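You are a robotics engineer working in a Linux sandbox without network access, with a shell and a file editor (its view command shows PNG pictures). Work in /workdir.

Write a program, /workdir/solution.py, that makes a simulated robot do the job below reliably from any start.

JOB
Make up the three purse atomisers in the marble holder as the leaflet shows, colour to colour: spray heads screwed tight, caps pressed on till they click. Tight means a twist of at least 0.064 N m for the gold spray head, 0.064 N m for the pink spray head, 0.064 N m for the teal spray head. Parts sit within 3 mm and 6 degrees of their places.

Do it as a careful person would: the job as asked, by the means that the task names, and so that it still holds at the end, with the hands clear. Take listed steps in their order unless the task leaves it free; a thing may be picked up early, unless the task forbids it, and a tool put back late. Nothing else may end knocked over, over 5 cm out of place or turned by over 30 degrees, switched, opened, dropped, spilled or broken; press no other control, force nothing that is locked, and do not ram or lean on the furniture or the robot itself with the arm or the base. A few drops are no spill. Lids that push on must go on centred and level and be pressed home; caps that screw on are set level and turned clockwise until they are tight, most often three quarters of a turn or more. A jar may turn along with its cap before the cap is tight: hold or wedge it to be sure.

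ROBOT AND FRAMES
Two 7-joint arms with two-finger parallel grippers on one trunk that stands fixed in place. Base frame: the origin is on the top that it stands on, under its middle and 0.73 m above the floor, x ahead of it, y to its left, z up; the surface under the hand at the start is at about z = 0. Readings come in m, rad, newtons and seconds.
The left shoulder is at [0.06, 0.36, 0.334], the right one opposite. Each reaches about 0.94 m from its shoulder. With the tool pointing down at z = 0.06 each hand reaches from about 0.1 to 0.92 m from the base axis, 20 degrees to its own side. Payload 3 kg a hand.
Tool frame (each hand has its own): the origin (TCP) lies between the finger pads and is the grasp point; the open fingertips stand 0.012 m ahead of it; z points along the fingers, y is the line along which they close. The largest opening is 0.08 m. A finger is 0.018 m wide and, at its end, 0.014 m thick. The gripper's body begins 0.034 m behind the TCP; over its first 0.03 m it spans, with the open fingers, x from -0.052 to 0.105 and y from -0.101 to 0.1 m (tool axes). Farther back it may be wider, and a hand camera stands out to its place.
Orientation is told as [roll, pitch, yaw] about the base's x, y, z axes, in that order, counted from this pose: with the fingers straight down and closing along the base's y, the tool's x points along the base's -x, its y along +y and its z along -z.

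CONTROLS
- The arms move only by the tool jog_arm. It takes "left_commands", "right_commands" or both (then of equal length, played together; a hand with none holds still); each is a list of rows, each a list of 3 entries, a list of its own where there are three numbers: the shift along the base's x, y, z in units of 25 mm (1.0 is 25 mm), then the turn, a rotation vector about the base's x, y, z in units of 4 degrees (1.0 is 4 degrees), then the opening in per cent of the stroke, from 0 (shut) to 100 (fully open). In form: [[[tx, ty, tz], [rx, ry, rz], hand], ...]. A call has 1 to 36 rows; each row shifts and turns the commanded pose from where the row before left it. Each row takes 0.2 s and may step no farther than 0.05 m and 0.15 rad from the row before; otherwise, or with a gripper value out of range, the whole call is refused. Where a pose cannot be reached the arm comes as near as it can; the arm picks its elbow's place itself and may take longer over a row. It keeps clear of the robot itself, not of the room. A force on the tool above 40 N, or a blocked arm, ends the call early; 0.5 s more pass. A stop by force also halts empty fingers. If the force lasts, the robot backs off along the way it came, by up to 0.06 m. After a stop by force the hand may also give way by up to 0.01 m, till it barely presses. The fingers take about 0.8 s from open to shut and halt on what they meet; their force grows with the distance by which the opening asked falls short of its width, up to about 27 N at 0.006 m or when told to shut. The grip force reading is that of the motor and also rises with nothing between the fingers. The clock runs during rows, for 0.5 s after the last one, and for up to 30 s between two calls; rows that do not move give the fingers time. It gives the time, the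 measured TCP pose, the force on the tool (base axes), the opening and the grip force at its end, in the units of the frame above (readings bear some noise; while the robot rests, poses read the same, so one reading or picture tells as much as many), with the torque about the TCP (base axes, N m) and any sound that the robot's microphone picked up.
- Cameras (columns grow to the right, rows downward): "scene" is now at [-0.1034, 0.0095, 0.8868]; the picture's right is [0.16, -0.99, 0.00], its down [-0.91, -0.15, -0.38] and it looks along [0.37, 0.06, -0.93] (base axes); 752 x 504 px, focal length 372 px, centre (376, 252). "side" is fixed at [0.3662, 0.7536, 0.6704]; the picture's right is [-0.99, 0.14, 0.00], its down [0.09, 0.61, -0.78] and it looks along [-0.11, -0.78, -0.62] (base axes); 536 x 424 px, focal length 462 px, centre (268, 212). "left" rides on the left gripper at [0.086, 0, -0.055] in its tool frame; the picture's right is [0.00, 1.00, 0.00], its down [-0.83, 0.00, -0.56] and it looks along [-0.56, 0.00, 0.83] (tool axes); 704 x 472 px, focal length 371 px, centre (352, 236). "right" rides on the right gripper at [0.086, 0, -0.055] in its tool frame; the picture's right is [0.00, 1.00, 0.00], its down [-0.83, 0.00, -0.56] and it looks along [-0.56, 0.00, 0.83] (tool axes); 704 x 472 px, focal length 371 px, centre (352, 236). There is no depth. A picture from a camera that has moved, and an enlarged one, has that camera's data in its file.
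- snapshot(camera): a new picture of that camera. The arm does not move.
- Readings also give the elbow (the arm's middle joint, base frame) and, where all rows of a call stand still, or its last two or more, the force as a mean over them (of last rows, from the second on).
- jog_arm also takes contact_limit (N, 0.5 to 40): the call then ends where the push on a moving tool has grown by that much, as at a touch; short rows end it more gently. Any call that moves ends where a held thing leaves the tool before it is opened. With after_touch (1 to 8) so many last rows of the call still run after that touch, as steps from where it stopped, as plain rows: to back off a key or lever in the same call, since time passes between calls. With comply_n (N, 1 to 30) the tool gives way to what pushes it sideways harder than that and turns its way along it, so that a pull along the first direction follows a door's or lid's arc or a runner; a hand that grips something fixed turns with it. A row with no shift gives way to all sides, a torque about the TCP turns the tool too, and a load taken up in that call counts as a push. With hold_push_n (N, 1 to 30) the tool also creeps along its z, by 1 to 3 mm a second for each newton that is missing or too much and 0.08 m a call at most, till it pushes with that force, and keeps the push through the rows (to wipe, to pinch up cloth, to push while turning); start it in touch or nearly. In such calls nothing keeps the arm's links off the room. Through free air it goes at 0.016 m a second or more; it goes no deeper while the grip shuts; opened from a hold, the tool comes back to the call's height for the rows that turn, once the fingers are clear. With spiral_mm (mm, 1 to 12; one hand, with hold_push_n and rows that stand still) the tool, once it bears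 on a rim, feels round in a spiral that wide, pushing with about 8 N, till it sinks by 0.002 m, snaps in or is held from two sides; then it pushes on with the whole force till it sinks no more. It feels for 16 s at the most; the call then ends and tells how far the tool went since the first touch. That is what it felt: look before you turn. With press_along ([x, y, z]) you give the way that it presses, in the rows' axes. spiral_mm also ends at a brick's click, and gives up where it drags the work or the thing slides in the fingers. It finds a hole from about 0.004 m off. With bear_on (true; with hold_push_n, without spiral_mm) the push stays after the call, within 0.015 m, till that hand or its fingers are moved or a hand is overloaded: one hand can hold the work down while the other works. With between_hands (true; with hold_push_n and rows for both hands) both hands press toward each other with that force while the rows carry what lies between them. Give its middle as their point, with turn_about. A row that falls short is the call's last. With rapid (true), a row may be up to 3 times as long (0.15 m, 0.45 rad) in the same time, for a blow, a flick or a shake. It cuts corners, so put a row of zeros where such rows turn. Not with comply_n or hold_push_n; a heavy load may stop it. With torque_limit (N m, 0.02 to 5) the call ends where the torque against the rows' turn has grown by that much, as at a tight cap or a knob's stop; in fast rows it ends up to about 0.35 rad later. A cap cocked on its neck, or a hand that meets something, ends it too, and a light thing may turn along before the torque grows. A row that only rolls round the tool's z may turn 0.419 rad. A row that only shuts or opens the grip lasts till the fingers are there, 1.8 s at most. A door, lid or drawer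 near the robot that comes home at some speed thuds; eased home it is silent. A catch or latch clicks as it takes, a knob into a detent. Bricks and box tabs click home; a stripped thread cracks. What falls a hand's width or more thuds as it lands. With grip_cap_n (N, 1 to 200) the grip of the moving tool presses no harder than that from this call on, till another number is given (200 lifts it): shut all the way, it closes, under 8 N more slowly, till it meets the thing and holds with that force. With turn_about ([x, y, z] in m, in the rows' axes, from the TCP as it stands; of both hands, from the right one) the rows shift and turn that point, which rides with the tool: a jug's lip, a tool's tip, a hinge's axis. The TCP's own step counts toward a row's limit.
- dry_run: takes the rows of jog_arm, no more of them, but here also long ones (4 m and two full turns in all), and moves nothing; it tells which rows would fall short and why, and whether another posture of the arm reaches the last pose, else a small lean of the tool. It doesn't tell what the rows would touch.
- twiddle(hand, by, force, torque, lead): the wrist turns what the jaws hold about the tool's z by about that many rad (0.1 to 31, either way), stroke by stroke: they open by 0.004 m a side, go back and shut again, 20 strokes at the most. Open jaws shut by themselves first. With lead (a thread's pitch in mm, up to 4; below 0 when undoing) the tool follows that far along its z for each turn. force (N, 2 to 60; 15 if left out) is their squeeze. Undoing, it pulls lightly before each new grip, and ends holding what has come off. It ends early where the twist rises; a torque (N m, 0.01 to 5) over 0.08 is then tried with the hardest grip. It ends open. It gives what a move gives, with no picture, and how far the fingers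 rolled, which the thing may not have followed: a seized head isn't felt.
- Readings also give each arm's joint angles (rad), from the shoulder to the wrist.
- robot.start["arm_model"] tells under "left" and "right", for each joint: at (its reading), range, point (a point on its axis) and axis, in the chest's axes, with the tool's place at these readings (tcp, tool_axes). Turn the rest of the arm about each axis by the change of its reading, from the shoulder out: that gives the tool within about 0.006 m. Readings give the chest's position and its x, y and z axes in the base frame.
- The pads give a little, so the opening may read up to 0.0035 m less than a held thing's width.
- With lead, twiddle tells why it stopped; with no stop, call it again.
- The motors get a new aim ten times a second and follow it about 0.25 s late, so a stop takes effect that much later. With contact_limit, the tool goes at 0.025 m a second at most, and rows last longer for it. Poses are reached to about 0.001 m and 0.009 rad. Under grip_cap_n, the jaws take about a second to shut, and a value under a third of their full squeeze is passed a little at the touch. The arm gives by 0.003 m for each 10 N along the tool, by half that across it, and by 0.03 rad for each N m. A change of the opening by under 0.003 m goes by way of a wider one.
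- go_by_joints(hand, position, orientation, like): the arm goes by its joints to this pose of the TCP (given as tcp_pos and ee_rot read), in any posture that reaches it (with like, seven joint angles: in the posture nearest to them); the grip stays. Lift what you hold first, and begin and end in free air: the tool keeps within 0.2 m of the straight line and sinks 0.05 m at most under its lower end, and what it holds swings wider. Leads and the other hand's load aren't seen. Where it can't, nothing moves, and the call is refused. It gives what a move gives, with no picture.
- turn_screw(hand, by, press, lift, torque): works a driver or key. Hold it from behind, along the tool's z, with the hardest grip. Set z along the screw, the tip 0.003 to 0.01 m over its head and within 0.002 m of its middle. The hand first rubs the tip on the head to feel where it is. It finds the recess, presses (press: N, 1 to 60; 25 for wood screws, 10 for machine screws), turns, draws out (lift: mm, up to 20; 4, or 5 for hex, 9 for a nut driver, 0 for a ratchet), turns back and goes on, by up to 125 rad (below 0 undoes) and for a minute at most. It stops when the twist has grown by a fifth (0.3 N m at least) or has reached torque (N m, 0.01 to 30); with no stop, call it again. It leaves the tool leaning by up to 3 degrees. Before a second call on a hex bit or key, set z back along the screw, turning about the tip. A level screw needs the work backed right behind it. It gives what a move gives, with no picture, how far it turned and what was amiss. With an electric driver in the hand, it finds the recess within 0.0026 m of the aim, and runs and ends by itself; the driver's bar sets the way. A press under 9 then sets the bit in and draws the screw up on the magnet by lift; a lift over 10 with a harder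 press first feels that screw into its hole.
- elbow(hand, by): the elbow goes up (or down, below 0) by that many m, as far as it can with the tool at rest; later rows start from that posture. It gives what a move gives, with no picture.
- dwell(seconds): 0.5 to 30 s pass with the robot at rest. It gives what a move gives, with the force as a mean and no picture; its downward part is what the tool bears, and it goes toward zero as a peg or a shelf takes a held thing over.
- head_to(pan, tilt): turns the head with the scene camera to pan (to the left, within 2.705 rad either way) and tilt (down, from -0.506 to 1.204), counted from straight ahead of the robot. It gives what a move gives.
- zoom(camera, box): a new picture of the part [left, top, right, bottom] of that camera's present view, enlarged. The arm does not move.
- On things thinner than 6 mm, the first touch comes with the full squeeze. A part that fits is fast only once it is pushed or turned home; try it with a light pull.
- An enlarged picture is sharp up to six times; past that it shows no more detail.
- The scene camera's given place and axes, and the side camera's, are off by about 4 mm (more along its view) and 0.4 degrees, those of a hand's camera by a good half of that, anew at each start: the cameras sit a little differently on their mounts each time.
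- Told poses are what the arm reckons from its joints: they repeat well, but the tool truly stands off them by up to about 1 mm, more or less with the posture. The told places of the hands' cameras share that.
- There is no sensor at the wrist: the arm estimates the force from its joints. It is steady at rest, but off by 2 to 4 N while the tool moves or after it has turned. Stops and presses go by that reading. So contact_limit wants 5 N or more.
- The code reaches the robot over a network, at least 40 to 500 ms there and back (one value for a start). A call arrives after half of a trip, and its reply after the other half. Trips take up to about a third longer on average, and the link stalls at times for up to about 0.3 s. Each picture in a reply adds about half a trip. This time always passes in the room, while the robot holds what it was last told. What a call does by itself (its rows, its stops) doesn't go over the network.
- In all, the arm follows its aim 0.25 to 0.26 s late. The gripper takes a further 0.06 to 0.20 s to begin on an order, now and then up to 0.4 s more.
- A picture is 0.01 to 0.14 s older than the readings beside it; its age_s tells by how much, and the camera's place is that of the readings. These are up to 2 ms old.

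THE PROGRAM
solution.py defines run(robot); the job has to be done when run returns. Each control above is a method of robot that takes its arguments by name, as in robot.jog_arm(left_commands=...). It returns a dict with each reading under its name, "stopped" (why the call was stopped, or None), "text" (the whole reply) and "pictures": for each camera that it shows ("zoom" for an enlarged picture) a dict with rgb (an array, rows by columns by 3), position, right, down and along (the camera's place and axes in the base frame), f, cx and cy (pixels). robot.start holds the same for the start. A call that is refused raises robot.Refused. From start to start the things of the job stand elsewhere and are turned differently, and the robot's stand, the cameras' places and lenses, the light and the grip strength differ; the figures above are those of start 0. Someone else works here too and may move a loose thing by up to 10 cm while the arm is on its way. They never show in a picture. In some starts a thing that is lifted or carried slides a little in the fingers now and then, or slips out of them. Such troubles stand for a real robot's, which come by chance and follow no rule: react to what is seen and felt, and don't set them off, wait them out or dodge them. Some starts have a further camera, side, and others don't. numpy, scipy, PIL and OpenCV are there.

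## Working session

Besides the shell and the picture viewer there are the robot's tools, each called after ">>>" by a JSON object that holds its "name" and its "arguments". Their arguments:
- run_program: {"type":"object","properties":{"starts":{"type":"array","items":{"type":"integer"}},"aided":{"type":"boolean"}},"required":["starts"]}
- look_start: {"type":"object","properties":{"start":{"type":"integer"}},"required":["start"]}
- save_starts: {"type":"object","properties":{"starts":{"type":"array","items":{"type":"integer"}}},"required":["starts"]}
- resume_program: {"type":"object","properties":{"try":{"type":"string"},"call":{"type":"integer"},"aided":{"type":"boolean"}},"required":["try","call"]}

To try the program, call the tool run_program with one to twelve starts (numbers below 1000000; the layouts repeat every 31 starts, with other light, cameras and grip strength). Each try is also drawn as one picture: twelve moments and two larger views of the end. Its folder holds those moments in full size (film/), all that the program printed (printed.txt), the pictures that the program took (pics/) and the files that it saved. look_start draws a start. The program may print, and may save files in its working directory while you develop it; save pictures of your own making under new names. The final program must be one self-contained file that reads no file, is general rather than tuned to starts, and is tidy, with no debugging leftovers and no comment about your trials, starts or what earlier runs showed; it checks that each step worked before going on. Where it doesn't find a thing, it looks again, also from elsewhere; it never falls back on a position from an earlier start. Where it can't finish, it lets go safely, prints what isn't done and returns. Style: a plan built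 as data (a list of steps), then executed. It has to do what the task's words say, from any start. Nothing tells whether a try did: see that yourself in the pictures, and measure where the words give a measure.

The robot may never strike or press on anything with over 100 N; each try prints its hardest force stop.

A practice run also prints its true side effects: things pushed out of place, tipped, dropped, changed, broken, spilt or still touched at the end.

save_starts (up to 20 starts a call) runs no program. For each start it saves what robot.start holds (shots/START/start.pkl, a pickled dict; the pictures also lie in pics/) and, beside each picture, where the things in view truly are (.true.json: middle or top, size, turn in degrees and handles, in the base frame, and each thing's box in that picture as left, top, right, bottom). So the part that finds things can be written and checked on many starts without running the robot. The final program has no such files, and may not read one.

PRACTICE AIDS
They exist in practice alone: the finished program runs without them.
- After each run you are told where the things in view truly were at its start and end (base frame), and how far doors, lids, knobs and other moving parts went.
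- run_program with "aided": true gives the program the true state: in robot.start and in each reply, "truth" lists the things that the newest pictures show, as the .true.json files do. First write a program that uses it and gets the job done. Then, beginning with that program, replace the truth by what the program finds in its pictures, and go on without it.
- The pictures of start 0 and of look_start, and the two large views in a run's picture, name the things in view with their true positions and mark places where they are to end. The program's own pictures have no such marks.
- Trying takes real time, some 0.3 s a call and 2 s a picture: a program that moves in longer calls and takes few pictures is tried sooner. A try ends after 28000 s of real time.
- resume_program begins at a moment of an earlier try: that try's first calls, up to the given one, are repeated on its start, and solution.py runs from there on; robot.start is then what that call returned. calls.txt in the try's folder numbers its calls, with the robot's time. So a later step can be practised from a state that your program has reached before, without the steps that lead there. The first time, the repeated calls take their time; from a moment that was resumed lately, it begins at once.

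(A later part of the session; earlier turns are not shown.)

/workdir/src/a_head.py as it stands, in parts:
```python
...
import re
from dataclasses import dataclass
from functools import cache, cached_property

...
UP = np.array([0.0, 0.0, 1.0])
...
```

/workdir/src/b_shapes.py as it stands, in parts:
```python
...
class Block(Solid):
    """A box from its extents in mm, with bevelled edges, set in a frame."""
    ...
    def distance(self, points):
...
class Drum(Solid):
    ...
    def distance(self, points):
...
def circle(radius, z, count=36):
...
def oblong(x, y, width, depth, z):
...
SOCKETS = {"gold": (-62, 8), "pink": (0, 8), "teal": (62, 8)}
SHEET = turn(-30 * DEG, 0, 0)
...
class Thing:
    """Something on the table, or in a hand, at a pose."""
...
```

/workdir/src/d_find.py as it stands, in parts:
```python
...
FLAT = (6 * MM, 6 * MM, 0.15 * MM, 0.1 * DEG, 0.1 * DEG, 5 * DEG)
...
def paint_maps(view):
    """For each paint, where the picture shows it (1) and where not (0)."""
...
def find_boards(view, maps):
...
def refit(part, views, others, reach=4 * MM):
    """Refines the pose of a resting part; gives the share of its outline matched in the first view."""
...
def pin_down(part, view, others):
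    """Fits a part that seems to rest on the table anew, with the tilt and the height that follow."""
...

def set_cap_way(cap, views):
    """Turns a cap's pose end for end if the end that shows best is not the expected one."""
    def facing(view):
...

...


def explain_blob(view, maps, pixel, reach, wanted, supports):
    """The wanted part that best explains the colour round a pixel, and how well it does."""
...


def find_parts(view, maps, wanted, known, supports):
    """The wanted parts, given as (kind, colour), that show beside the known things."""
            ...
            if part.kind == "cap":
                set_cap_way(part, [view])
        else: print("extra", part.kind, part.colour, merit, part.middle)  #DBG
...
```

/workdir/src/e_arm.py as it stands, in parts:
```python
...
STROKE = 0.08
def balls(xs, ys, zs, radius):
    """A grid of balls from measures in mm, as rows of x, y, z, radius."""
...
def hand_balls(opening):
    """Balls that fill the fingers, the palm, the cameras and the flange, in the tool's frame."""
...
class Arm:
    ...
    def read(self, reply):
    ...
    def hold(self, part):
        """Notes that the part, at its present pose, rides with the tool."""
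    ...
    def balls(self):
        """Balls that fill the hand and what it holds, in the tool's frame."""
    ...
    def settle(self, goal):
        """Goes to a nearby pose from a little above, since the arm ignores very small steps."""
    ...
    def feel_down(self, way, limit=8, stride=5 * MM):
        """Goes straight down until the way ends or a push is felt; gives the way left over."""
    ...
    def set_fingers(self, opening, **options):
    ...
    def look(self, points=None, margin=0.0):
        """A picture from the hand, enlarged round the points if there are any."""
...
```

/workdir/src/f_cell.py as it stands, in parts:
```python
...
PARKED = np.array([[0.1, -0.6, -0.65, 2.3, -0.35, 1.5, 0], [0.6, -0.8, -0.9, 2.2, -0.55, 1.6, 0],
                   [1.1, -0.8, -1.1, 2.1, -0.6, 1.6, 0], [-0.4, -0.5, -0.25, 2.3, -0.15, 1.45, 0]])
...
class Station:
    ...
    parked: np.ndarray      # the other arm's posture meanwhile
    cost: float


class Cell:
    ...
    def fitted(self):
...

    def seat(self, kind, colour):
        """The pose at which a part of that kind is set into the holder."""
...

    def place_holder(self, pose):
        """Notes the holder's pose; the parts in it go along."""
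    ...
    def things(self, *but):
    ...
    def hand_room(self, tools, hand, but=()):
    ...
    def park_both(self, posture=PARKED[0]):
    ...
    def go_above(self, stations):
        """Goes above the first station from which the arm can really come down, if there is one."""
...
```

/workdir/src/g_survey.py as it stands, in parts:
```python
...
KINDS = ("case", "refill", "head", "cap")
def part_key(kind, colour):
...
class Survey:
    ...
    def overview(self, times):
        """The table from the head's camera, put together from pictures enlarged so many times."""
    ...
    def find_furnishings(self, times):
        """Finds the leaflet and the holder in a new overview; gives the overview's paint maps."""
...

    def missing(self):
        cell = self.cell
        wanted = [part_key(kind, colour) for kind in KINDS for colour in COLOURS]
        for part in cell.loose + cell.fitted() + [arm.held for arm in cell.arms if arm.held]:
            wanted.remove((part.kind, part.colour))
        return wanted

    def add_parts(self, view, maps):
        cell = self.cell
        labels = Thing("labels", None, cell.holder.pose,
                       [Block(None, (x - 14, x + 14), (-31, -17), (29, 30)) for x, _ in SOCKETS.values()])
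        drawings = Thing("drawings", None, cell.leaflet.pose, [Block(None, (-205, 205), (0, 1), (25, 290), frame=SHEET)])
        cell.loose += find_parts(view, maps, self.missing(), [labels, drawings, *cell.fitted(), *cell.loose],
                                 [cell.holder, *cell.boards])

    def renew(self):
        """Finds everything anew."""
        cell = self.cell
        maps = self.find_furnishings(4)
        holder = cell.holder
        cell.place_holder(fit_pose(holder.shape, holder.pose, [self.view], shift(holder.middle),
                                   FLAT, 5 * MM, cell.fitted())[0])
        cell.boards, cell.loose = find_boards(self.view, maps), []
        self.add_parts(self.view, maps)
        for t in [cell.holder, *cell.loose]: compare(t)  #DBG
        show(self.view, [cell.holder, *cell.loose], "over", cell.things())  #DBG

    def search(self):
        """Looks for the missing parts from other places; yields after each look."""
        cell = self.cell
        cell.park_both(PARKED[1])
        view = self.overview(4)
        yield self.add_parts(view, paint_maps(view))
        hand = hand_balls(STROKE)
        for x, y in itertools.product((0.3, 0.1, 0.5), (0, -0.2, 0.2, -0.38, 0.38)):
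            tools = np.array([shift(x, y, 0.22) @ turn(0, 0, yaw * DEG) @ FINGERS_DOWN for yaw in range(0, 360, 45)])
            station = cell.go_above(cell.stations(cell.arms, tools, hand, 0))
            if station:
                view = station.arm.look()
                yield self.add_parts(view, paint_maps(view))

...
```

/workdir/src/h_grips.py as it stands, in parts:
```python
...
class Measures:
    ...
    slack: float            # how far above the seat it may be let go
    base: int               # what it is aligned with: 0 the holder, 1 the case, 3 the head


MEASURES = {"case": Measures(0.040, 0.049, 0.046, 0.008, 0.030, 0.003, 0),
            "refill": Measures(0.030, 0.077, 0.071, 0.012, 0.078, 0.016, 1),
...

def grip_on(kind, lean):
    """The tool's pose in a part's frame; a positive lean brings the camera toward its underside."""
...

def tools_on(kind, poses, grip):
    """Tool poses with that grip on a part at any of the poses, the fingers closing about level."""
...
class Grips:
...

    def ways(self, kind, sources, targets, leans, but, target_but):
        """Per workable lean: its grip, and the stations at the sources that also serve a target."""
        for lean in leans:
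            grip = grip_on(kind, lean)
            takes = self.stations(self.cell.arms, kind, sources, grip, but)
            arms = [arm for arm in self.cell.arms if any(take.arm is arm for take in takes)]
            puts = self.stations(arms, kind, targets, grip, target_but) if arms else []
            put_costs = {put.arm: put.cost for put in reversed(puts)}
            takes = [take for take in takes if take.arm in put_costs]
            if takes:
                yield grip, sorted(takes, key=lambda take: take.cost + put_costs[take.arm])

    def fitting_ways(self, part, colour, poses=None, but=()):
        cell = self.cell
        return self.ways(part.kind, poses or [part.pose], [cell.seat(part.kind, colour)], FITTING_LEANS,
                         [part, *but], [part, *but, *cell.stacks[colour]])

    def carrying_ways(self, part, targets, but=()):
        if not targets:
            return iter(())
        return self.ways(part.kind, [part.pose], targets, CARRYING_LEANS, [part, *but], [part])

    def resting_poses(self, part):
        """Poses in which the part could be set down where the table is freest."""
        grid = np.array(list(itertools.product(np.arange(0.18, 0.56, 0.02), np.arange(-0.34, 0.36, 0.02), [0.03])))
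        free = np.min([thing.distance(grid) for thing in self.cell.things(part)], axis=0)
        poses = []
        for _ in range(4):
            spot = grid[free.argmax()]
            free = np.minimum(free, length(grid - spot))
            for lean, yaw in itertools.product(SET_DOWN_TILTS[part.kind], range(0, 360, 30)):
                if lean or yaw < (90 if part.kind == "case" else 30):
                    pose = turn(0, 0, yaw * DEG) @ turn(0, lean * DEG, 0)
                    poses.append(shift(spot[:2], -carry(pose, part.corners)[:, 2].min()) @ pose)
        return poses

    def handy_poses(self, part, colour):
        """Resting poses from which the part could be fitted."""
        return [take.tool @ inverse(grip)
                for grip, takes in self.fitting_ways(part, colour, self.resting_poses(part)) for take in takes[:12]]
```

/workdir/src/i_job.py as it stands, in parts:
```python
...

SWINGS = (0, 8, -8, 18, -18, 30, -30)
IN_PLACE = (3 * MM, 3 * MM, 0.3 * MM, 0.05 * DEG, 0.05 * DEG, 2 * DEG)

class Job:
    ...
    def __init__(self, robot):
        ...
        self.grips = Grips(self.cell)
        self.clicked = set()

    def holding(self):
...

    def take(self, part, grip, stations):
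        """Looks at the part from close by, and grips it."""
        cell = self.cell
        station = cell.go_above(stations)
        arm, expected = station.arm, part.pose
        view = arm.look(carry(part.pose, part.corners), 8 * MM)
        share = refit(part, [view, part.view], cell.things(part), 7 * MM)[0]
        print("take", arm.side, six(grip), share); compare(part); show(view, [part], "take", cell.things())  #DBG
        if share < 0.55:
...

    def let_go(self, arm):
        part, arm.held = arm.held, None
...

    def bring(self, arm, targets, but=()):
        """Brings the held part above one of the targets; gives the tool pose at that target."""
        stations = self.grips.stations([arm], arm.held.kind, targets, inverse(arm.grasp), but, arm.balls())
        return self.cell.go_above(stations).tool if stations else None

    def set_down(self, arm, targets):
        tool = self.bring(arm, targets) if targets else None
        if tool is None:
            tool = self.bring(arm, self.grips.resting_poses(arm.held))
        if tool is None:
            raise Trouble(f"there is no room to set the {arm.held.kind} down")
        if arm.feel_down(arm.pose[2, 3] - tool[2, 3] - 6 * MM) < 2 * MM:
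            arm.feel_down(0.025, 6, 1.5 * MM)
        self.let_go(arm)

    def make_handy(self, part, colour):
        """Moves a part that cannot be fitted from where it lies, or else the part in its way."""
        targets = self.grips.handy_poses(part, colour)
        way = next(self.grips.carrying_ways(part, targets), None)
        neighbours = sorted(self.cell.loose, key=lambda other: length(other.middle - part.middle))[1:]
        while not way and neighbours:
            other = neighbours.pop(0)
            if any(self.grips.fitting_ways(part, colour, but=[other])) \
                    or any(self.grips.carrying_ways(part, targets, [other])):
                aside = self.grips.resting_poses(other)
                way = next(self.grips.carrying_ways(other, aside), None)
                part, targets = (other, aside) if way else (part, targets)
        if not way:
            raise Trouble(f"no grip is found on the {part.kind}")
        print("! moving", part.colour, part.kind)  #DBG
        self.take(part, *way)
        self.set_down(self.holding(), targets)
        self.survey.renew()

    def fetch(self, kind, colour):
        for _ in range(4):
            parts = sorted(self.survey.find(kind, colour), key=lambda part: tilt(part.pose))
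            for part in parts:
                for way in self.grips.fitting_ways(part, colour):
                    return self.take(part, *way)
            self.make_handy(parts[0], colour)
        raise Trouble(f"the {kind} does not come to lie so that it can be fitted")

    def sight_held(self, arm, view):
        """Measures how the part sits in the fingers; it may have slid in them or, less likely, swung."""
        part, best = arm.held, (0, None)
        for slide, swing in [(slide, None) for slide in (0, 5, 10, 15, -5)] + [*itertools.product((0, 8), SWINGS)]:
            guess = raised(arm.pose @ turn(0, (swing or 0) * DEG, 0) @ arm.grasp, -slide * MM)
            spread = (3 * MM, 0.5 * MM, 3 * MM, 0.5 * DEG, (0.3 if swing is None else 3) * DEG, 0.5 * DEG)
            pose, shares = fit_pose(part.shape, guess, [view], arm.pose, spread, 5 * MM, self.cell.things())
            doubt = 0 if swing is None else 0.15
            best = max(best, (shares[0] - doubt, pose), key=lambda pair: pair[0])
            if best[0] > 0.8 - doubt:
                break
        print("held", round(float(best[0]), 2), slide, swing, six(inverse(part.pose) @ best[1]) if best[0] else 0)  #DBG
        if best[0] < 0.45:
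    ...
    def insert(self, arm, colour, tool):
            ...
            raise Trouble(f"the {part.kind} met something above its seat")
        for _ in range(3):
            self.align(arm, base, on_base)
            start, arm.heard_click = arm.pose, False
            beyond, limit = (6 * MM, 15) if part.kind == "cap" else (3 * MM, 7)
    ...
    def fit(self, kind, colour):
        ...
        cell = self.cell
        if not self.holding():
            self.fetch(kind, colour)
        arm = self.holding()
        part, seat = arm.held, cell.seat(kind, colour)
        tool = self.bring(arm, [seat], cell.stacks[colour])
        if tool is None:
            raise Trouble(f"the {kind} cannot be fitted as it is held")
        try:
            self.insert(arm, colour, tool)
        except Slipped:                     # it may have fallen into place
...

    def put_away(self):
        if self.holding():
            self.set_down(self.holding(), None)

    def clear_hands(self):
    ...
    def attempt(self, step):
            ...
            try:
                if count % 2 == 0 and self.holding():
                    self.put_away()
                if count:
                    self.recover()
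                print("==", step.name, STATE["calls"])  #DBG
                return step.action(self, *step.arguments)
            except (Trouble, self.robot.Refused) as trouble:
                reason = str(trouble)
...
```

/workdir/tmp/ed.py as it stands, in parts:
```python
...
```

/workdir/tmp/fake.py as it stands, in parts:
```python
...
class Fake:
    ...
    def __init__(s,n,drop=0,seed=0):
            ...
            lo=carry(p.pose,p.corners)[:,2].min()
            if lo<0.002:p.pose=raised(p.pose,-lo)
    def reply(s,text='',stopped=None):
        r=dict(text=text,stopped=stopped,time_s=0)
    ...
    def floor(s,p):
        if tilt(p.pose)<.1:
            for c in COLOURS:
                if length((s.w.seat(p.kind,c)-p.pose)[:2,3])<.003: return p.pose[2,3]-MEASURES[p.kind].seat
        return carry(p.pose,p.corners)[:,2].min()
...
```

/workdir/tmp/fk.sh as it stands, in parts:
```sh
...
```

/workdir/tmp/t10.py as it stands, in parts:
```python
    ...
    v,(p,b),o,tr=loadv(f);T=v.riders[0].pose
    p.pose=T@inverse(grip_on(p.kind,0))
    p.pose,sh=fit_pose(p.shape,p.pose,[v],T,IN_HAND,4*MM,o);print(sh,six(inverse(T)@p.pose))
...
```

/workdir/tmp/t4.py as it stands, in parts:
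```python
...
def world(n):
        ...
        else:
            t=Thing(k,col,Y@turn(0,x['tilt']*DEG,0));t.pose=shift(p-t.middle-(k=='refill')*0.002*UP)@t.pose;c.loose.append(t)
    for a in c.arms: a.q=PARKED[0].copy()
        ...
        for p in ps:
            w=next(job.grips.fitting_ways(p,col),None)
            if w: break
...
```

```bash
cd /workdir/tmp && python3 - <<'EOF'
from ed import *
rep('h_grips.py','''    base: int               # what it is aligned with: 0 the holder, 1 the case, 3 the head
''','''    base: int               # what it is aligned with: 0 the holder, 1 the case, 3 the head
    most_lean: float        # degrees that the fingers may be off its axis when it is set in
''')
between('h_grips.py','MEASURES = {','def grip_on','''MEASURES = {"case": Measures(0.040, 0.047, 0.046, 0.008, 0.030, 0.003, 0, 20),
            "refill": Measures(0.030, 0.073, 0.071, 0.012, 0.078, 0.016, 1, 55),
            "head": Measures(0.040, 0.023, 0.0265, 0.071, 0.096, 0.002, 1, 55),
            "cap": Measures(0.042, 0.024, 0.022, 0.080, 0.1125, 0.005, 3, 55)}
FITTING_LEANS = (0, 10, 20, -15, 30, 47, 40, 55)        # the seat stays in the camera's view
CARRYING_LEANS = (0, 180, *(side * lean for lean in (20, 30, 40, 47, 55, 70, 90, 110, 125, 135, 145, 155)
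                            for side in (1, -1)))
SET_DOWN_TILTS = {"case": (0, 90), "refill": (0, 90), "head": (0, 101), "cap": (0, 90, 108)}


''')
between('h_grips.py','    def fitting_ways(','    def resting_poses','''    def fitting_ways(self, part, colour, poses=None, but=()):
        cell = self.cell
        leans = [lean for lean in FITTING_LEANS if lean <= MEASURES[part.kind].most_lean]
        return self.ways(part.kind, poses or [part.pose], [cell.seat(part.kind, colour)], leans,
                         [part, *but], [part, *but, *cell.stacks[colour]])

    def carrying_ways(self, part, targets, but=()):
        """Ways to one of the targets, those first that come straightest down on the part."""
        leans = sorted(CARRYING_LEANS, key=lambda lean: abs(abs(lean) - tilt(part.pose) / DEG))
        return self.ways(part.kind, [part.pose], targets, leans if targets else (), [part, *but], [part])

''')
between('i_job.py','    def take(','    def let_go(','''    def take(self, part, stations):
        """Looks at the part from close by, and grips it."""
        cell = self.cell
        station = cell.go_above(stations)
        if not station:
            raise Trouble(f"no arm reaches the {part.kind}")
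        arm, expected = station.arm, part.pose
        view = arm.look(carry(part.pose, part.corners), 8 * MM)
        share = refit(part, [view, part.view], cell.things(part), 7 * MM)
        pin_down(part, view, cell.things(part))
        print("take", arm.side, six(inverse(expected) @ station.tool @ FINGERS_DOWN), round(share, 2)); compare(part); show(view, [part], "take", cell.things())  #DBG
        if share < 0.5:
            raise Trouble(f"the {part.kind} is not where it was seen")
        tool = part.pose @ inverse(expected) @ station.tool
        arm.asked = MEASURES[part.kind].opening
        arm.settle(raised(tool, arm.pose[2, 3] - tool[2, 3] - 5 * MM))
        if arm.feel_down(arm.pose[2, 3] - tool[2, 3]) > 4 * MM:
            cell.barred.append(station)
            raise Trouble(f"the fingers do not get down to the {part.kind}")
        arm.set_fingers(0, grip_cap_n=18 if part.kind == "refill" else 200)
        if not 10 * MM < arm.opening < 33 * MM:
            raise Trouble(f"the fingers did not close on the {part.kind}")
        cell.loose.remove(part)
        arm.hold(part)
        self.taken_from = part.pose

''')
between('i_job.py','    def bring(','    def make_handy(','''    def bring(self, arm, targets, but=()):
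        """Brings the held part above one of the targets; gives the station there, if there is one."""
        stations = self.grips.stations([arm], arm.held.kind, targets, inverse(arm.grasp), but, arm.balls())
        return self.cell.go_above(stations)

    def set_down(self, arm, targets):
        """Sets the held part down at one of the targets, else on a free spot or where it came from."""
        part = arm.held
        for poses in filter(None, (targets, self.grips.resting_poses(part), [self.taken_from])):
            station = self.bring(arm, poses)
            if station:
                if arm.feel_down(arm.pose[2, 3] - station.tool[2, 3] - 0.014) < 2 * MM:
                    arm.feel_down(0.03, 6, 1.2 * MM)
                return self.let_go(arm)
        raise Trouble(f"there is no room to set the {part.kind} down")

''')
rep('i_job.py','self.take(part, *way)\n        self.set','self.take(part, way[1])\n        self.set',
'''                for way in self.grips.fitting_ways(part, colour):
                    return self.take(part, *way)''','''                for _, stations in self.grips.fitting_ways(part, colour):
                    return self.take(part, stations)''',
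'        self.clicked = set()\n','        self.clicked, self.taken_from = set(), None\n',
'''        if not self.holding():
            self.fetch(kind, colour)
''','''        self.put_away(but=part_key(kind, colour))
        if not self.holding():
            self.fetch(kind, colour)
''','''        tool = self.bring(arm, [seat], cell.stacks[colour])
        if tool is None:
''','''        station = self.bring(arm, [seat], cell.stacks[colour])
        if not station:
''','self.insert(arm, colour, tool)','self.insert(arm, colour, station.tool)',
'''        station = cell.go_above(stations)
        arm = station.arm
''','''        station = cell.go_above(stations)
        if not station:
            raise Trouble(f"no arm reaches the {part.kind}")
        arm = station.arm
''','''    def put_away(self):
        if self.holding():
            self.set_down(self.holding(), None)
''','''    def put_away(self, but=None):
        arm = self.holding()
        if arm and (arm.held.kind, arm.held.colour) != but:
            self.set_down(arm, None)
            self.survey.renew()
''','''                if count % 2 == 0 and self.holding():
                    self.put_away()
                if count:
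                    self.recover()
''','''                if count:
                    self.recover()
                if count % 2 == 0:
                    self.put_away()
''')
between('i_job.py','        part, best = arm.held, (0, None)','        print("held"','''        part, best = arm.held, (0, None)
        for slide, swing, spread, doubt in HOLDS:
            guess = raised(arm.pose @ turn(0, swing * DEG, 0) @ arm.grasp, -slide * MM)
            pose, shares = fit_pose(part.shape, guess, [view], arm.pose, spread, 4 * MM, self.cell.things())
            best = max(best, (shares[0] - doubt, pose), key=lambda pair: pair[0])
            if best[0] > 0.85 - 2 * doubt:
                break
''')
rep('i_job.py','SWINGS = (0, 8, -8, 18, -18, 30, -30)\n','''FIRM = (0.5 * MM, 0.3 * MM, 0.25 * MM, 0.3 * DEG, 0.3 * DEG, 0.5 * DEG)
SLID = (0.7 * MM, 0.3 * MM, 3 * MM, 0.3 * DEG, 0.5 * DEG, 0.5 * DEG)
SWUNG = (2 * MM, 0.3 * MM, 3 * MM, 0.3 * DEG, 3 * DEG, 0.5 * DEG)
# How a part may have moved in the fingers: slide (mm), swing (degrees), spread, and doubt of it.
HOLDS = [(0, 0, FIRM, 0), *((slide, 0, SLID, 0.05) for slide in (4, 8, 12, 16, -4)),
         *((slide, swing, SWUNG, 0.15) for swing in (0, 8, -8, 18, -18, 30, -30) for slide in (0, 8))]
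''')
rep('i_job.py','if best[0] > 0.85 - 2 * doubt','if best[0] > 0.82 - doubt')
rep('i_job.py','''        for _ in range(3):
            self.align(arm, base, on_base)
''','''        toward_camera = inverse(base.pose)[:3, :3] @ tool[:3, 0] * (1, 1, 0)    # the least certain way
        for offset in (0, 0, 0.8, -0.8, 1.6, -1.6):
            self.align(arm, base, shift(offset * MM * toward_camera / length(toward_camera)) @ on_base)
''')
EOF
python3 t9.py; MAX=6 ./fk.sh "0 0" 2 3 4 5
```

```text
012_start2/v225_020_align.pkl None refill pink [-1.1 -0.6 -0.8] 5.3/2 (0.75, 0, 0)
012_start2/v229_021_align.pkl None refill pink [ 0.2 -0.4 -3.6] 7.0/1 (0.64, 8, -30)
012_start3/v103_010_align.pkl pink case None [ 1.6 -0.8 -2. ] 0.4/0 (0.62, 8, -30)
012_start3/v233_039_align.pkl None refill pink [ 0.9 -0.8 -1.9] 0.1/0 (0.78, 4, 0)
case 19 [ 0.23  0.06 -0.27  0.02  0.09  0.21 -0.03  0.18  0.84  1.  ] 
   sd [0.55 0.41 0.54 0.52 0.43 0.69 0.57 0.54 0.08 0.01] min share [0.66  0.978]
refill 69 [-0.16 -0.14 -0.34 -0.29  0.09  0.13 -0.23 -0.18  0.8   0.86] 
   sd [0.53 0.3  0.69 0.59 0.37 0.73 0.48 0.44 0.08 0.04] min share [0.6   0.699]
head 8 [ 0.24 -0.23  0.05 -0.03 -0.29  0.28  0.06  0.25  0.92  0.7 ] 
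   sd [0.53 0.15 0.25 0.32 0.22 0.33 0.14 0.14 0.04 0.05] min share [0.85  0.615]
cap 8 [-0.28 -0.13 -0.09 -0.03 -0.23 -0.24  0.1   0.2   0.73  0.65] 
   sd [0.47 0.36 0.36 0.22 0.21 0.39 0.3  0.36 0.1  0.06] min share [0.57  0.555]
--- 2
! moving gold case
! slid refill [-1.87  1.45 -3.35  0.18  0.22 -0.  ]
! slid refill [ 0.02  2.32 -3.36  0.28  0.04 -0.  ]
All three atomisers are made up.
real 53 cpu 53
--- 3
! moving gold case
! slid refill [ 0.27  2.56 -3.36  0.35 -0.02  0.01]
! slid refill [-1.58  1.74 -3.44  0.21  0.2   0.  ]
! slid refill [-2.31 -0.12 -3.45 -0.04  0.29  0.01]
All three atomisers are made up.
real 48 cpu 47
--- 4
! barred right [ 265.02 -411.9    26.      0.      0.    -73.52] [ 1.71  0.23 -2.12  2.79 -2.73 -0.5  -2.63]
! 215 fit the head of the teal atomiser no arm reaches the head
All three atomisers are made up.
real 34 cpu 34
--- 5
! slid refill [ 1.57  2.   -3.33  0.27 -0.2   0.01]
! slid refill [ 1.01  2.28 -3.44  0.28 -0.11  0.  ]
! moving pink cap
All three atomisers are made up.
real 43 cpu 44
```

```bash
cd /workdir/tmp && python3 - <<'EOF'
from ed import *
between('h_grips.py','    def ways(',None,'''    def ways(self, kind, sources, targets, leans, but, target_but):
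        """Stations at the sources whose arm and grip also serve a target; earlier leans are preferred."""
        found = []
        for rank, lean in enumerate(leans):
            if found and found[0].cost < 3 + rank / 2:
                break
            grip = grip_on(kind, lean)
            takes = self.stations(self.cell.arms, kind, sources, grip, but)
            arms = [arm for arm in self.cell.arms if any(take.arm is arm for take in takes)]
            puts = self.stations(arms, kind, targets, grip, target_but) if arms else []
            put_costs = {put.arm: put.cost for put in reversed(puts)}
            found += [replace(take, grip=grip, cost=take.cost + put_costs[take.arm] + rank / 2)
                      for take in takes if take.arm in put_costs]
            found.sort(key=lambda take: take.cost)
        return found

    def fitting_ways(self, part, colour, poses=None, but=()):
        cell = self.cell
        leans = [lean for lean in FITTING_LEANS if lean <= MEASURES[part.kind].most_lean]
        return self.ways(part.kind, poses or [part.pose], [cell.seat(part.kind, colour)], leans,
                         [part, *but], [part, *but, *cell.stacks[colour]])

    def resting_poses(self, part, lean):
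        """Poses with that tilt in which the part could be set down where the table is freest."""
        grid = np.array(list(itertools.product(np.arange(0.18, 0.56, 0.02), np.arange(-0.34, 0.36, 0.02), [0.03])))
        free = np.min([thing.distance(grid) for thing in self.cell.things(part)], axis=0)
        poses = []
        for _ in range(4):
            spot = grid[free.argmax()]
            free = np.minimum(free, length(grid - spot))
            for yaw in range(0, 360 if lean else 90 if part.kind == "case" else 30, 30):
                pose = turn(0, 0, yaw * DEG) @ turn(0, lean * DEG, 0)
                poses.append(shift(spot[:2], -carry(pose, part.corners)[:, 2].min()) @ pose)
        return poses

    def carrying_ways(self, part, colour=None, but=()):
        """Stations to take the part from, and poses to set it down in: upright if that can be.

        With a colour, the poses are such that it can then be fitted to that atomiser.
        """
        leans = sorted(CARRYING_LEANS, key=lambda lean: abs(abs(lean) - tilt(part.pose) / DEG))
        for lean in SET_DOWN_TILTS[part.kind]:
            targets = self.resting_poses(part, lean)
            if colour:
                targets = [take.tool @ inverse(take.grip) for take in self.fitting_ways(part, colour, targets)[:16]]
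            takes = self.ways(part.kind, [part.pose], targets, leans, [part, *but], [part]) if targets else []
            if takes:
                return takes, targets
        return None


''')
rep('a_head.py','import dataclass\n','import dataclass, replace\n')
rep('f_cell.py','    cost: float\n','    cost: float\n    grip: np.ndarray = None     # the tool\'s pose on the part that it takes\n')
between('i_job.py','    def make_handy(','    def sight_held(','''    def make_handy(self, part, colour):
        """Moves a part that cannot be fitted from where it lies, or else the part in its way."""
        grips, wanted = self.grips, part
        ways = grips.carrying_ways(part, colour)
        neighbours = sorted(self.cell.loose, key=lambda other: length(other.middle - wanted.middle))[1:6]
        for count, other in enumerate(neighbours, 1):
            if not ways and (grips.fitting_ways(wanted, colour, but=neighbours[:count])
                             or grips.carrying_ways(wanted, colour, neighbours[:count])):
                part, ways = other, grips.carrying_ways(other)
        if not ways:
            raise Trouble(f"no grip is found on the {wanted.kind}")
        print("! moving", part.colour, part.kind, round(tilt(part.pose) / DEG), "to", round(tilt(ways[1][0]) / DEG), "lean", round(six(ways[0][0].grip @ FINGERS_DOWN)[4]))  #DBG
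        self.take(part, ways[0])
        self.set_down(self.holding(), ways[1])

    def fetch(self, kind, colour):
        for _ in range(5):
            parts = sorted(self.survey.find(kind, colour), key=lambda part: tilt(part.pose))
            ways = [(stations, part) for part in parts if (stations := self.grips.fitting_ways(part, colour))]
            if ways:
                stations, part = min(ways, key=lambda way: way[0][0].cost)
                return self.take(part, stations)
            self.make_handy(parts[0], colour)
        raise Trouble(f"the {kind} does not come to lie so that it can be fitted")

''')
rep('i_job.py','''        for poses in filter(None, (targets, self.grips.resting_poses(part), [self.taken_from])):
''','''        free_spots = [self.grips.resting_poses(part, lean) for lean in SET_DOWN_TILTS[part.kind]]
        for poses in filter(None, [targets, *free_spots, [self.taken_from]]):
''','''                return self.let_go(arm)
        raise Trouble(f"there is no room''','''                self.let_go(arm)
                return self.survey.renew()
        raise Trouble(f"there is no room''','''            self.set_down(arm, None)
            self.survey.renew()
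''','''            self.set_down(arm, None)
''')
s=open('t4.py').read().replace("-(k=='refill')*0.002*UP","").replace("w=next(job.grips.fitting_ways(p,col),None)","w=job.grips.fitting_ways(p,col);w=w and (w[0].grip,w)");open('t4.py','w').write(s)
EOF
python3 -V; MAX=6 ./fk.sh "0 0" 0 1 9 11 17 19 20 21 22 24
```

```text
Python 3.13.15
--- 0
! moving gold head 101 to 101 lean -125
All three atomisers are made up.
real 42 cpu 42
--- 1
! moving pink cap 90 to 90 lean -110
All three atomisers are made up.
real 37 cpu 37
--- 9
All three atomisers are made up.
real 36 cpu 36
--- 11
! FAKE falls short
! 306 fit the cap of the teal atomiser no grip is found on the cap
! 315 fit the cap of the teal atomiser no grip is found on the cap
! 322 fit the cap of the teal atomiser no grip is found on the cap
! 329 fit the cap of the teal atomiser no grip is found on the cap
! 335 fit the cap of the teal atomiser no grip is found on the cap
--- 17
! moving None refill 0 to 0 lean 0
! slid refill [-0.41  2.42 -3.46  0.27  0.06 -0.  ]
All three atomisers are made up.
real 45 cpu 45
--- 19
! FAKE falls short
! moving gold head 101 to 101 lean -125
All three atomisers are made up.
real 39 cpu 39
--- 20
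! moving gold case 90 to 0 lean 70
All three atomisers are made up.
real 47 cpu 46
--- 21
! moving gold case 0 to 0 lean -30
! moving gold head 101 to 101 lean 110
All three atomisers are made up.
real 53 cpu 53
--- 22
! FAKE falls short
! moving None refill 0 to 0 lean 0
! moving None refill 0 to 0 lean -20
! slid refill [ 2.47 -0.97 -3.42 -0.1  -0.27 -0.01]
! slid refill [-0.75  2.1  -3.42  0.27  0.09  0.01]
All three atomisers are made up.
--- 24
! moving None refill 0 to 0 lean 0
! slid refill [-0.26  2.36 -3.36  0.31  0.04 -0.  ]
All three atomisers are made up.
real 44 cpu 44
```

```bash
cd /workdir/tmp && python3 - <<'EOF'
from ed import *
between('h_grips.py','def grip_on(','def tools_on(','''def grips_on(kind, leans):
    """Tool poses in a part's frame, each with its cost, the best first.

    A positive lean brings the camera toward the part's underside.  A case that is hemmed in
    can be taken from any side by its round neck.
    """
    def grip(height, lean, skew=0):
        return turn(0, 0, skew * DEG) @ shift(0, 0, height) @ turn(0, -lean * DEG, 0) @ FINGERS_DOWN @ shift(0, 0, -3 * MM)

    measures, grips = MEASURES[kind], []
    for rank, lean in enumerate(leans):
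        height = measures.grip if lean == 0 else measures.slant_grip if abs(lean) < 120 else 12 * MM
        if kind in ("case", "refill") and 60 < abs(lean) < 120:
            height = 40 * MM
        grips.append((rank / 2, grip(height, lean)))
        if kind == "case" and abs(lean) <= 20:
            grips += [(rank / 2 + 4, grip(0.07 + abs(lean) * 0.1 * MM, lean, skew)) for skew in range(0, 90, 15)]
    return sorted(grips, key=lambda pair: pair[0])


''')
between('h_grips.py','        for rank, lean in enumerate(leans):\n            if found','            takes = self.stations(self.cell.arms','''        for cost, grip in grips_on(kind, leans):
            if found and found[0].cost < 3 + cost:
                break
''')
rep('h_grips.py','put_costs[take.arm] + rank / 2)','put_costs[take.arm] + cost)')
for f in ('t9.py','t10.py'):
    s=open(f).read().replace("grip_on(p.kind,0)","grips_on(p.kind,[0])[0][1]");open(f,'w').write(s)
EOF
cat plot.py; MAX=6 ./fk.sh "0 0" 17 22 24 4; python3 - <<'EOF'
from t4 import *
for n in (11,22):
    p=mosaic_of(f'/workdir/runs/006_start{n}');v=View(p);x=[x for x in truth(n) if x['tilt']>10 and 'leaf' not in x['name']][0];c=v.pixels(np.array(x['centre'])).astype(int);print(x)
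    cv2.imwrite(f'/tmp/c{n}.png',cv2.resize(cv2.getRectSubPix(p['rgb'][...,::-1].copy(),(440,380),tuple(map(float,c))),None,fx=1.5,fy=1.5))
EOF
python3 mont.py /tmp/m.png 2 1 /tmp/c11.png /tmp/c22.png
```

```text
from t4 import *
def top(job,extra=(),hands=(),S=1100):
    im=np.full((int(.85*S),int(1.05*S),3),255,np.uint8)
    px=lambda p:np.c_[(.55-p[:,1])*S,(.72-p[:,0])*S].astype(np.int32)
    C={'gold':(0,180,230),'pink':(150,100,255),'teal':(140,140,0),None:(150,150,150),'amber':(0,120,200),'wood':(150,200,230),'silver':(200,200,200),'black':(0,0,0),'hollow':(50,50,50)}
    for t in [*job.cell.things(),*extra]:
        for s in t.shape: cv2.polylines(im,[cv2.convexHull(px(carry(t.pose,s.corners)))],True,C[s.paint],2 if s.paint else 1)
    for T,b in hands:
        for p,r in zip(px(carry(T,b[:,:3])),b[:,3]): cv2.circle(im,tuple(map(int,p)),int(r*S),(255,0,0),1)
    return im
if __name__=='__main__':
    cv2.imwrite('a.png',np.vstack([np.hstack([top(world(n),S=600) for n in r]) for r in ((2,14),(1,3))]))
--- 17
All three atomisers are made up.
real 36 cpu 35
--- 22
! FAKE falls short
! moving None refill 0 to 0 lean 0
! slid refill [ 2.42 -0.62 -3.4  -0.08 -0.24 -0.  ]
! slid refill [-0.73  2.1  -3.44  0.26  0.07  0.01]
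All three atomisers are made up.
real 52 cpu 52
--- 24
All three atomisers are made up.
real 34 cpu 34
--- 4
All three atomisers are made up.
real 35 cpu 35
{'name': 'teal atomiser cap', 'centre': [0.444, -0.207, 0.015], 'size': [0.03, 0.03, 0.037], 'yaw': -83.0, 'tilt': 90, 'foot_top_z': [-0.004, 0.033], 'box': [209, 176, 224, 188]}
{'name': 'teal atomiser case', 'centre': [0.163, 0.255, 0.026], 'size': [0.028, 0.028, 0.07], 'yaw': 0.0, 'tilt': 68, 'foot_top_z': [-0.001, 0.053], 'box': [285, 135, 314, 155]}
```

View /tmp/m.png

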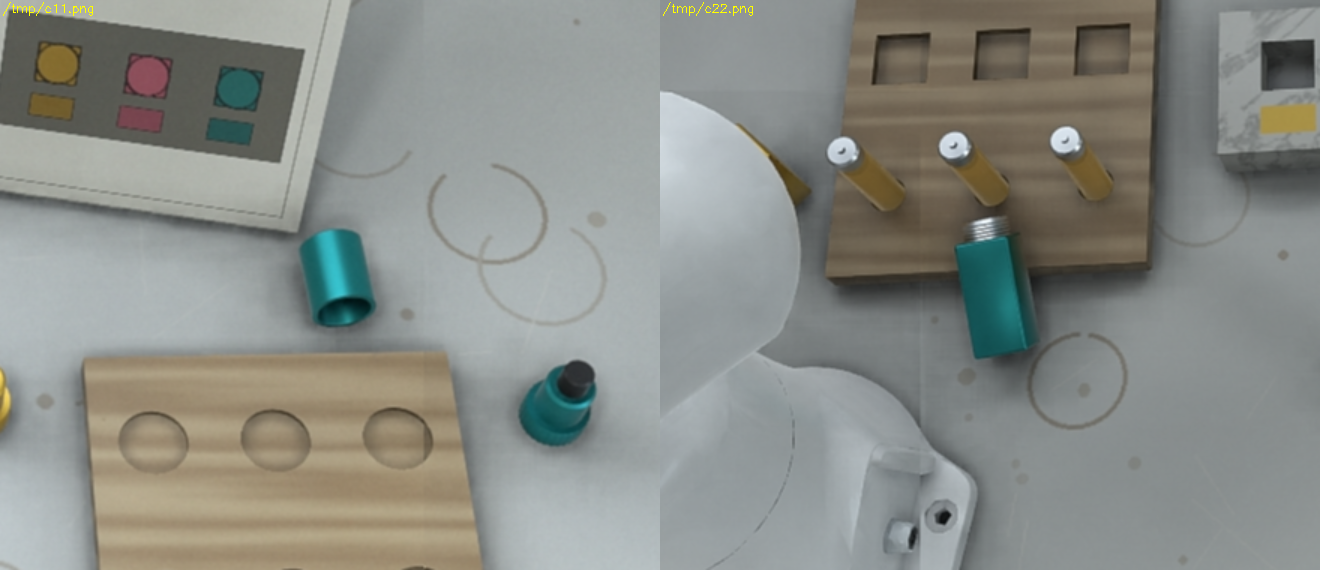

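```bash
cd /workdir/tmp && python3 - <<'EOF'
from ed import *
between('d_find.py','def set_cap_way(','def explain_blob(','''def facing(part, view):
    """From 1, if the view is straight onto the part's top, to -1, if onto its underside."""
    eye = carry(inverse(part.pose), view.pose[:3, 3]) - part.own_middle
    return eye[2] / length(eye)


def set_cap_way(cap, view):
    """Turns a cap's pose end for end if the end that shows is not the expected one."""
    top_shows = facing(cap, view) > 0
    face = np.array([circle(radius, 37 * top_shows) for radius in (3, 6, 8, 10)])
    dim, bright = np.percentile(sample(view.tones, view.pixels(carry(cap.pose, face)))[..., 2], (5, 95))
    print("cap way", cap.colour, round(facing(cap, view), 2), round(bright - dim, 2))  #DBG
    if top_shows == (bright - dim > 0.25):      # the top is even, the hollow is not
        cap.pose = cap.pose @ shift(cap.own_middle) @ turn(np.pi, 0, 0) @ shift(-cap.own_middle)


''')
rep('d_find.py','set_cap_way(part, [view])','set_cap_way(part, view)')
between('g_survey.py','    def missing(',None,'''    def missing(self):
        cell = self.cell
        wanted = [part_key(kind, colour) for kind in KINDS for colour in COLOURS]
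        for part in cell.loose + cell.fitted() + cell.carried():
            wanted.remove((part.kind, part.colour))
        return wanted

    def add_parts(self, view, maps):
        cell = self.cell
        labels = Thing("labels", None, cell.holder.pose,
                       [Block(None, (x - 14, x + 14), (-31, -17), (29, 30)) for x, _ in SOCKETS.values()])
        drawings = Thing("drawings", None, cell.leaflet.pose, [Block(None, (-205, 205), (0, 1), (25, 290), frame=SHEET)])
        known = [labels, drawings, *cell.fitted(), *cell.loose, *cell.carried()]
        cell.loose += find_parts(view, maps, self.missing(), known, [cell.holder, *cell.boards])
        for t in cell.loose: t.view is view and compare(t, f"{t.merit:.2f}")  #DBG
        show(view, [cell.holder, *cell.loose], "over" if view is self.view else "search", cell.things())  #DBG

    def renew(self):
        """Finds everything anew, from other places if need be."""
        cell = self.cell
        hidden = [part.middle for part in cell.loose]
        maps = self.find_furnishings(4)
        holder = cell.holder
        cell.place_holder(fit_pose(holder.shape, holder.pose, [self.view], shift(holder.middle),
                                   FLAT, 5 * MM, cell.fitted())[0])
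        compare(cell.holder)  #DBG
        cell.boards, cell.loose = find_boards(self.view, maps), []
        self.add_parts(self.view, maps)
        if self.missing():
            print("! searching", self.missing())  #DBG
            cell.park_both(PARKED[1])
            view = self.overview(4)
            self.add_parts(view, paint_maps(view))
        hidden = [place for place in hidden if all(length(place - part.middle) > 0.02 for part in cell.loose)]
        for place in [*hidden, *itertools.product((0.3, 0.1, 0.5), (0, -0.2, 0.2, -0.38, 0.38), [0])]:
            if self.missing():
                self.look_at(np.array(place), 0.24)

    def look_at(self, place, width, axis=UP, forget=None):
        """Looks for missing parts round a place with an empty hand, along the axis if that is level."""
        cell = self.cell
        tools = np.array([shift(place[:2], height) @ turn(0, 0, yaw * DEG) @ FINGERS_DOWN @ shift(0.06, 0, 0)
                          for yaw in range(0, 360, 20) for height in (0.17, 0.22)])
        station = cell.go_above(cell.stations([arm for arm in cell.arms if not arm.held], tools,
                                              hand_balls(STROKE), 0, -8 * np.abs(tools[:, :3, 0] @ axis)))
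        print("! look at", place.round(2), bool(station))  #DBG
        if station:
            view = station.arm.look(place + oblong(0, 0, width / MM, width / MM, 0))
            cell.loose = [part for part in cell.loose if part is not forget]
            self.add_parts(view, paint_maps(view))

    def find(self, kind, colour, closely):
        """The loose parts of that kind and colour.  A cap's ends must have been told apart."""
        def known():
            return [part for part in self.cell.loose if (part.kind, part.colour) == part_key(kind, colour)]

        for part in known():
            if closely or kind == "cap" and (tilt(part.pose) > 150 * DEG or abs(facing(part, part.view)) < 0.4):
                self.look_at(part.middle, 0.12, part.pose[:3, 2], forget=part)
        if not known():
            raise Trouble(f"the {kind} is not to be seen")
        return known()


''')
rep('f_cell.py','''    def seat(''','''    def carried(self):
        return [arm.held for arm in self.arms if arm.held]

    def seat(''')
rep('i_job.py','self.survey.find(kind, colour)','self.survey.find(kind, colour, self.in_doubt)',
'self.clicked, self.taken_from = set(), None','self.clicked, self.taken_from, self.in_doubt = set(), None, False',
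'''            try:
                if count:
''','''            self.in_doubt = count > 0 and count % 2 == 0
            try:
                if count:
''')
s=open('t4.py').read().replace("t=Thing(k,col,Y@turn(","Y=turn(0,0,{0:176,1:-60,9:122,11:8,19:-62,20:-115,22:0}.get(n%31,x['yaw'])*DEG) if x['tilt']>20 else Y\n            t=Thing(k,col,Y@turn(");open('t4.py','w').write(s)
s=open('fake.py').read().replace("if lo<0.002:p.pose=raised(p.pose,-lo)","if lo<0.002:p.pose=raised(p.pose,-lo)\n            p.home=p.pose").replace("        if tilt(p.pose)<.1:\n","        if tilt(p.pose)<.1:\n            if length((p.home-p.pose)[:2,3])<.003: return p.pose[2,3]-p.home[2,3]\n");open('fake.py','w').write(s)
EOF
MAX=6 ./fk.sh "0 0" 0 1 9 11 19 20;  MAX=12 ./fk.sh "0.15 1" 6 7 8 10
```

```text
--- 0
! 143 fit the head of the gold atomiser no grip is found on the head
! 152 fit the head of the gold atomiser no grip is found on the head
! look at [ 0.46 -0.2   0.01] True
! 161 fit the head of the gold atomiser no grip is found on the head
! 168 fit the head of the gold atomiser no grip is found on the head
! look at [ 0.46 -0.2   0.01] True
--- 1
! 261 fit the cap of the pink atomiser no grip is found on the cap
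! 268 fit the cap of the pink atomiser no grip is found on the cap
! look at [ 0.21 -0.31  0.02] True
! 277 fit the cap of the pink atomiser no grip is found on the cap
! 284 fit the cap of the pink atomiser no grip is found on the cap
! look at [ 0.21 -0.31  0.02] True
--- 9
! moving teal cap 90 to 90 lean 125
All three atomisers are made up.
real 44 cpu 44
--- 11
! FAKE falls short
! moving teal cap 90 to 90 lean -90
! look at [0.56 0.36 0.02] True
All three atomisers are made up.
real 43 cpu 42
--- 19
! FAKE falls short
! moving gold head 101 to 101 lean -90
All three atomisers are made up.
real 39 cpu 39
--- 20
! moving gold case 89 to 0 lean 70
All three atomisers are made up.
real 45 cpu 45
Still running in the background as job /tmp/bash_jobs.1000/d9eea86a0daa (pid 3670).
```

```bash
cd /workdir/tmp && sleep 45; cat /tmp/bash_jobs.1000/d9eea86a0daa/stdout | tail -n +33; cat > t11.py <<'EOF'
from plot import *
ims=[]
for n,kind,col in ((0,'head','gold'),(1,'cap','pink')):
    job=world(n);c=job.cell
    for k,cc in itertools.product(KINDS,COLOURS):
        p=[p for p in c.loose if (p.kind,p.colour)==part_key(k,cc)][0]
        if (k,cc)==(kind,col):break
        c.loose.remove(p);p.pose=c.seat(k,cc);c.stacks[cc].append(p)
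    hand=hand_balls(MEASURES[kind].opening);o=''
    for _,g in grips_on(kind,CARRYING_LEANS):
        T=tools_on(kind,[p.pose],g)
        if len(T): o+=f' {six(g@FINGERS_DOWN)[4]:.0f}:{max(c.hand_room(raised(T,r),hand,[p]).max() for r in (0,.0065))*1000:.0f}/{len(job.grips.stations(c.arms,kind,[p.pose],g,[p]))}'
    print(n,o,[len(job.grips.fitting_ways(p,col,job.grips.resting_poses(p,l))) for l in SET_DOWN_TILTS[kind]])
    ims.append(top(job,S=600))
cv2.imwrite('/tmp/m.png',np.hstack(ims))
EOF
python3 t11.py
```

```text
real 45 cpu 45
0  180:-21/0 -20:-24/0 20:-75/0 -30:-24/0 30:-59/0 -40:-15/0 40:-42/0 -47:-9/0 47:-29/0 -55:-4/0 55:-20/0 -70:-0/0 70:-2/0 -90:-5/0 90:2/0 -110:3/0 110:-1/0 -125:-33/0 125:-33/0 -135:-47/0 135:-47/0 -145:-26/0 145:-26/0 -155:-30/0 155:-15/0 [95, 116]
1  -0:-29/0 180:-41/0 -20:-15/0 20:-56/0 -30:-18/0 30:-38/0 -40:-23/0 40:-23/0 -47:-26/0 47:-26/0 -55:-30/0 55:-30/0 -70:-36/0 70:-36/0 -90:-44/0 90:-44/0 -110:-51/0 110:-51/0 -125:-48/0 125:-48/0 -135:-47/0 135:-47/0 -145:-46/0 145:-46/0 -155:-47/0 155:-45/0 [103, 148, 130]
```

View /tmp/m.png

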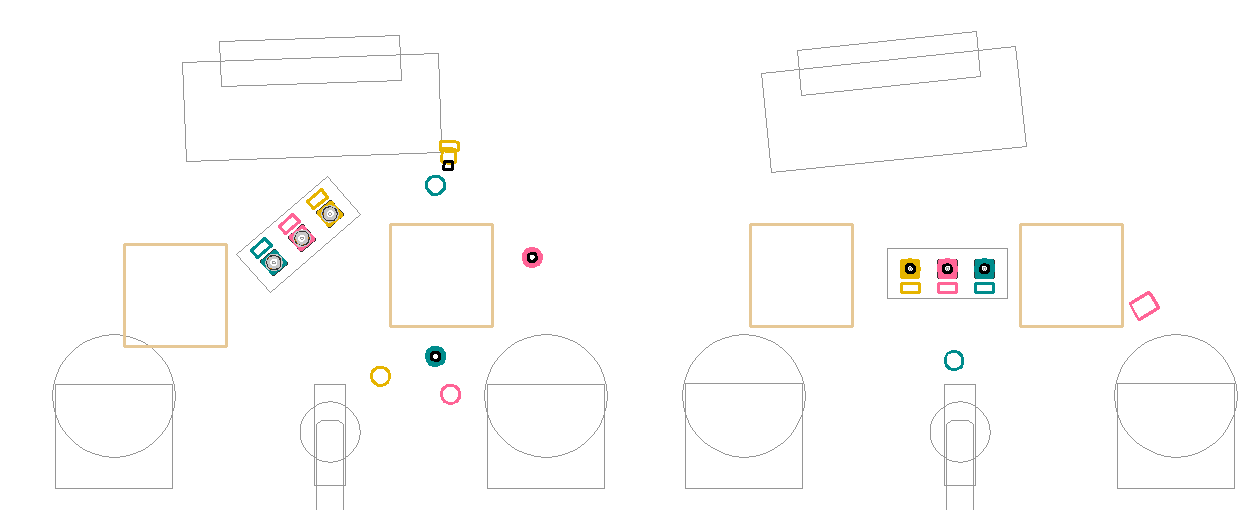

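```bash
cd /workdir/tmp && kill -- -$(cat /tmp/bash_jobs.1000/d9eea86a0daa/pid); for n in 6 7 8 10; do echo "-- $n"; grep -E '^(!|real|Not done|All )' /tmp/fk/$n/log.txt | grep -v -e 'look at' -e pressing| cut -c1-110 | uniq | head -14; done
```

```text
-- 6
! DROP case [0.44 0.02 0.01] 90.0
! 56 fit the case of the pink atomiser the part has slipped out of the fingers
! 62 fit the case of the pink atomiser no grip is found on the case
! 70 fit the case of the pink atomiser no grip is found on the case
! 76 fit the case of the pink atomiser no grip is found on the case
! 83 fit the case of the pink atomiser no grip is found on the case
! 88 fit the case of the pink atomiser no grip is found on the case
! 95 fit the case of the pink atomiser no grip is found on the case
! 100 fit the case of the pink atomiser no grip is found on the case
Not done: fit the case of the pink atomiser (no grip is found on the case).
! DROP refill [0.26 0.09 0.01] 90.0
! 128 fit the refill of the gold atomiser the part has slipped out of the fingers
Not done: fit the refill of the pink atomiser (an earlier step failed).
! DROP head [ 0.22 -0.07  0.01] 101.0
-- 7
! DROP case [ 0.28 -0.11  0.01] 90.0
! 54 fit the case of the pink atomiser the part has slipped out of the fingers
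! moving pink case 88 to 0 lean 70
! DROP case [0.34 0.13 0.01] 90.0
! 70 fit the case of the pink atomiser the part has slipped out of the fingers
! 80 fit the case of the pink atomiser no grip is found on the case
! 87 fit the case of the pink atomiser no grip is found on the case
! 95 fit the case of the pink atomiser no grip is found on the case
! 100 fit the case of the pink atomiser no grip is found on the case
! 107 fit the case of the pink atomiser no grip is found on the case
! 112 fit the case of the pink atomiser no grip is found on the case
Not done: fit the case of the pink atomiser (no grip is found on the case).
Not done: fit the refill of the pink atomiser (an earlier step failed).
! DROP refill [0.26 0.09 0.01] 90.0
-- 8
! DROP case [0.32 0.09 0.01] 90.0
! 54 fit the case of the pink atomiser the part has slipped out of the fingers
! 61 fit the case of the pink atomiser no grip is found on the case
! 69 fit the case of the pink atomiser no grip is found on the case
! 75 fit the case of the pink atomiser no grip is found on the case
! 82 fit the case of the pink atomiser no grip is found on the case
! 87 fit the case of the pink atomiser no grip is found on the case
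! 94 fit the case of the pink atomiser no grip is found on the case
! 99 fit the case of the pink atomiser no grip is found on the case
Not done: fit the case of the pink atomiser (no grip is found on the case).
Not done: fit the refill of the pink atomiser (an earlier step failed).
Not done: fit the head of the pink atomiser (an earlier step failed).
Not done: screw the pink head tight (an earlier step failed).
Not done: fit the cap of the pink atomiser (an earlier step failed).
-- 10
! DROP case [0.28 0.12 0.01] 90.0
! 53 fit the case of the pink atomiser the part has slipped out of the fingers
! moving None refill 0 to 0 lean 0
! DROP refill [0.31 0.22 0.01] 90.0
! 122 fit the case of the pink atomiser the part has slipped out of the fingers
! moving pink case 90 to 0 lean 70
! DROP case [0.35 0.2  0.01] 90.0
! 163 fit the case of the pink atomiser the part has slipped out of the fingers
! moving None refill 90 to 0 lean 70
! DROP refill [0.37 0.28 0.01] 90.0
! 178 fit the case of the pink atomiser the part has slipped out of the fingers
! moving pink case 90 to 0 lean -47
! DROP case [0.3  0.22 0.01] 90.0
! 197 fit the case of the pink atomiser the part has slipped out of the fingers
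```

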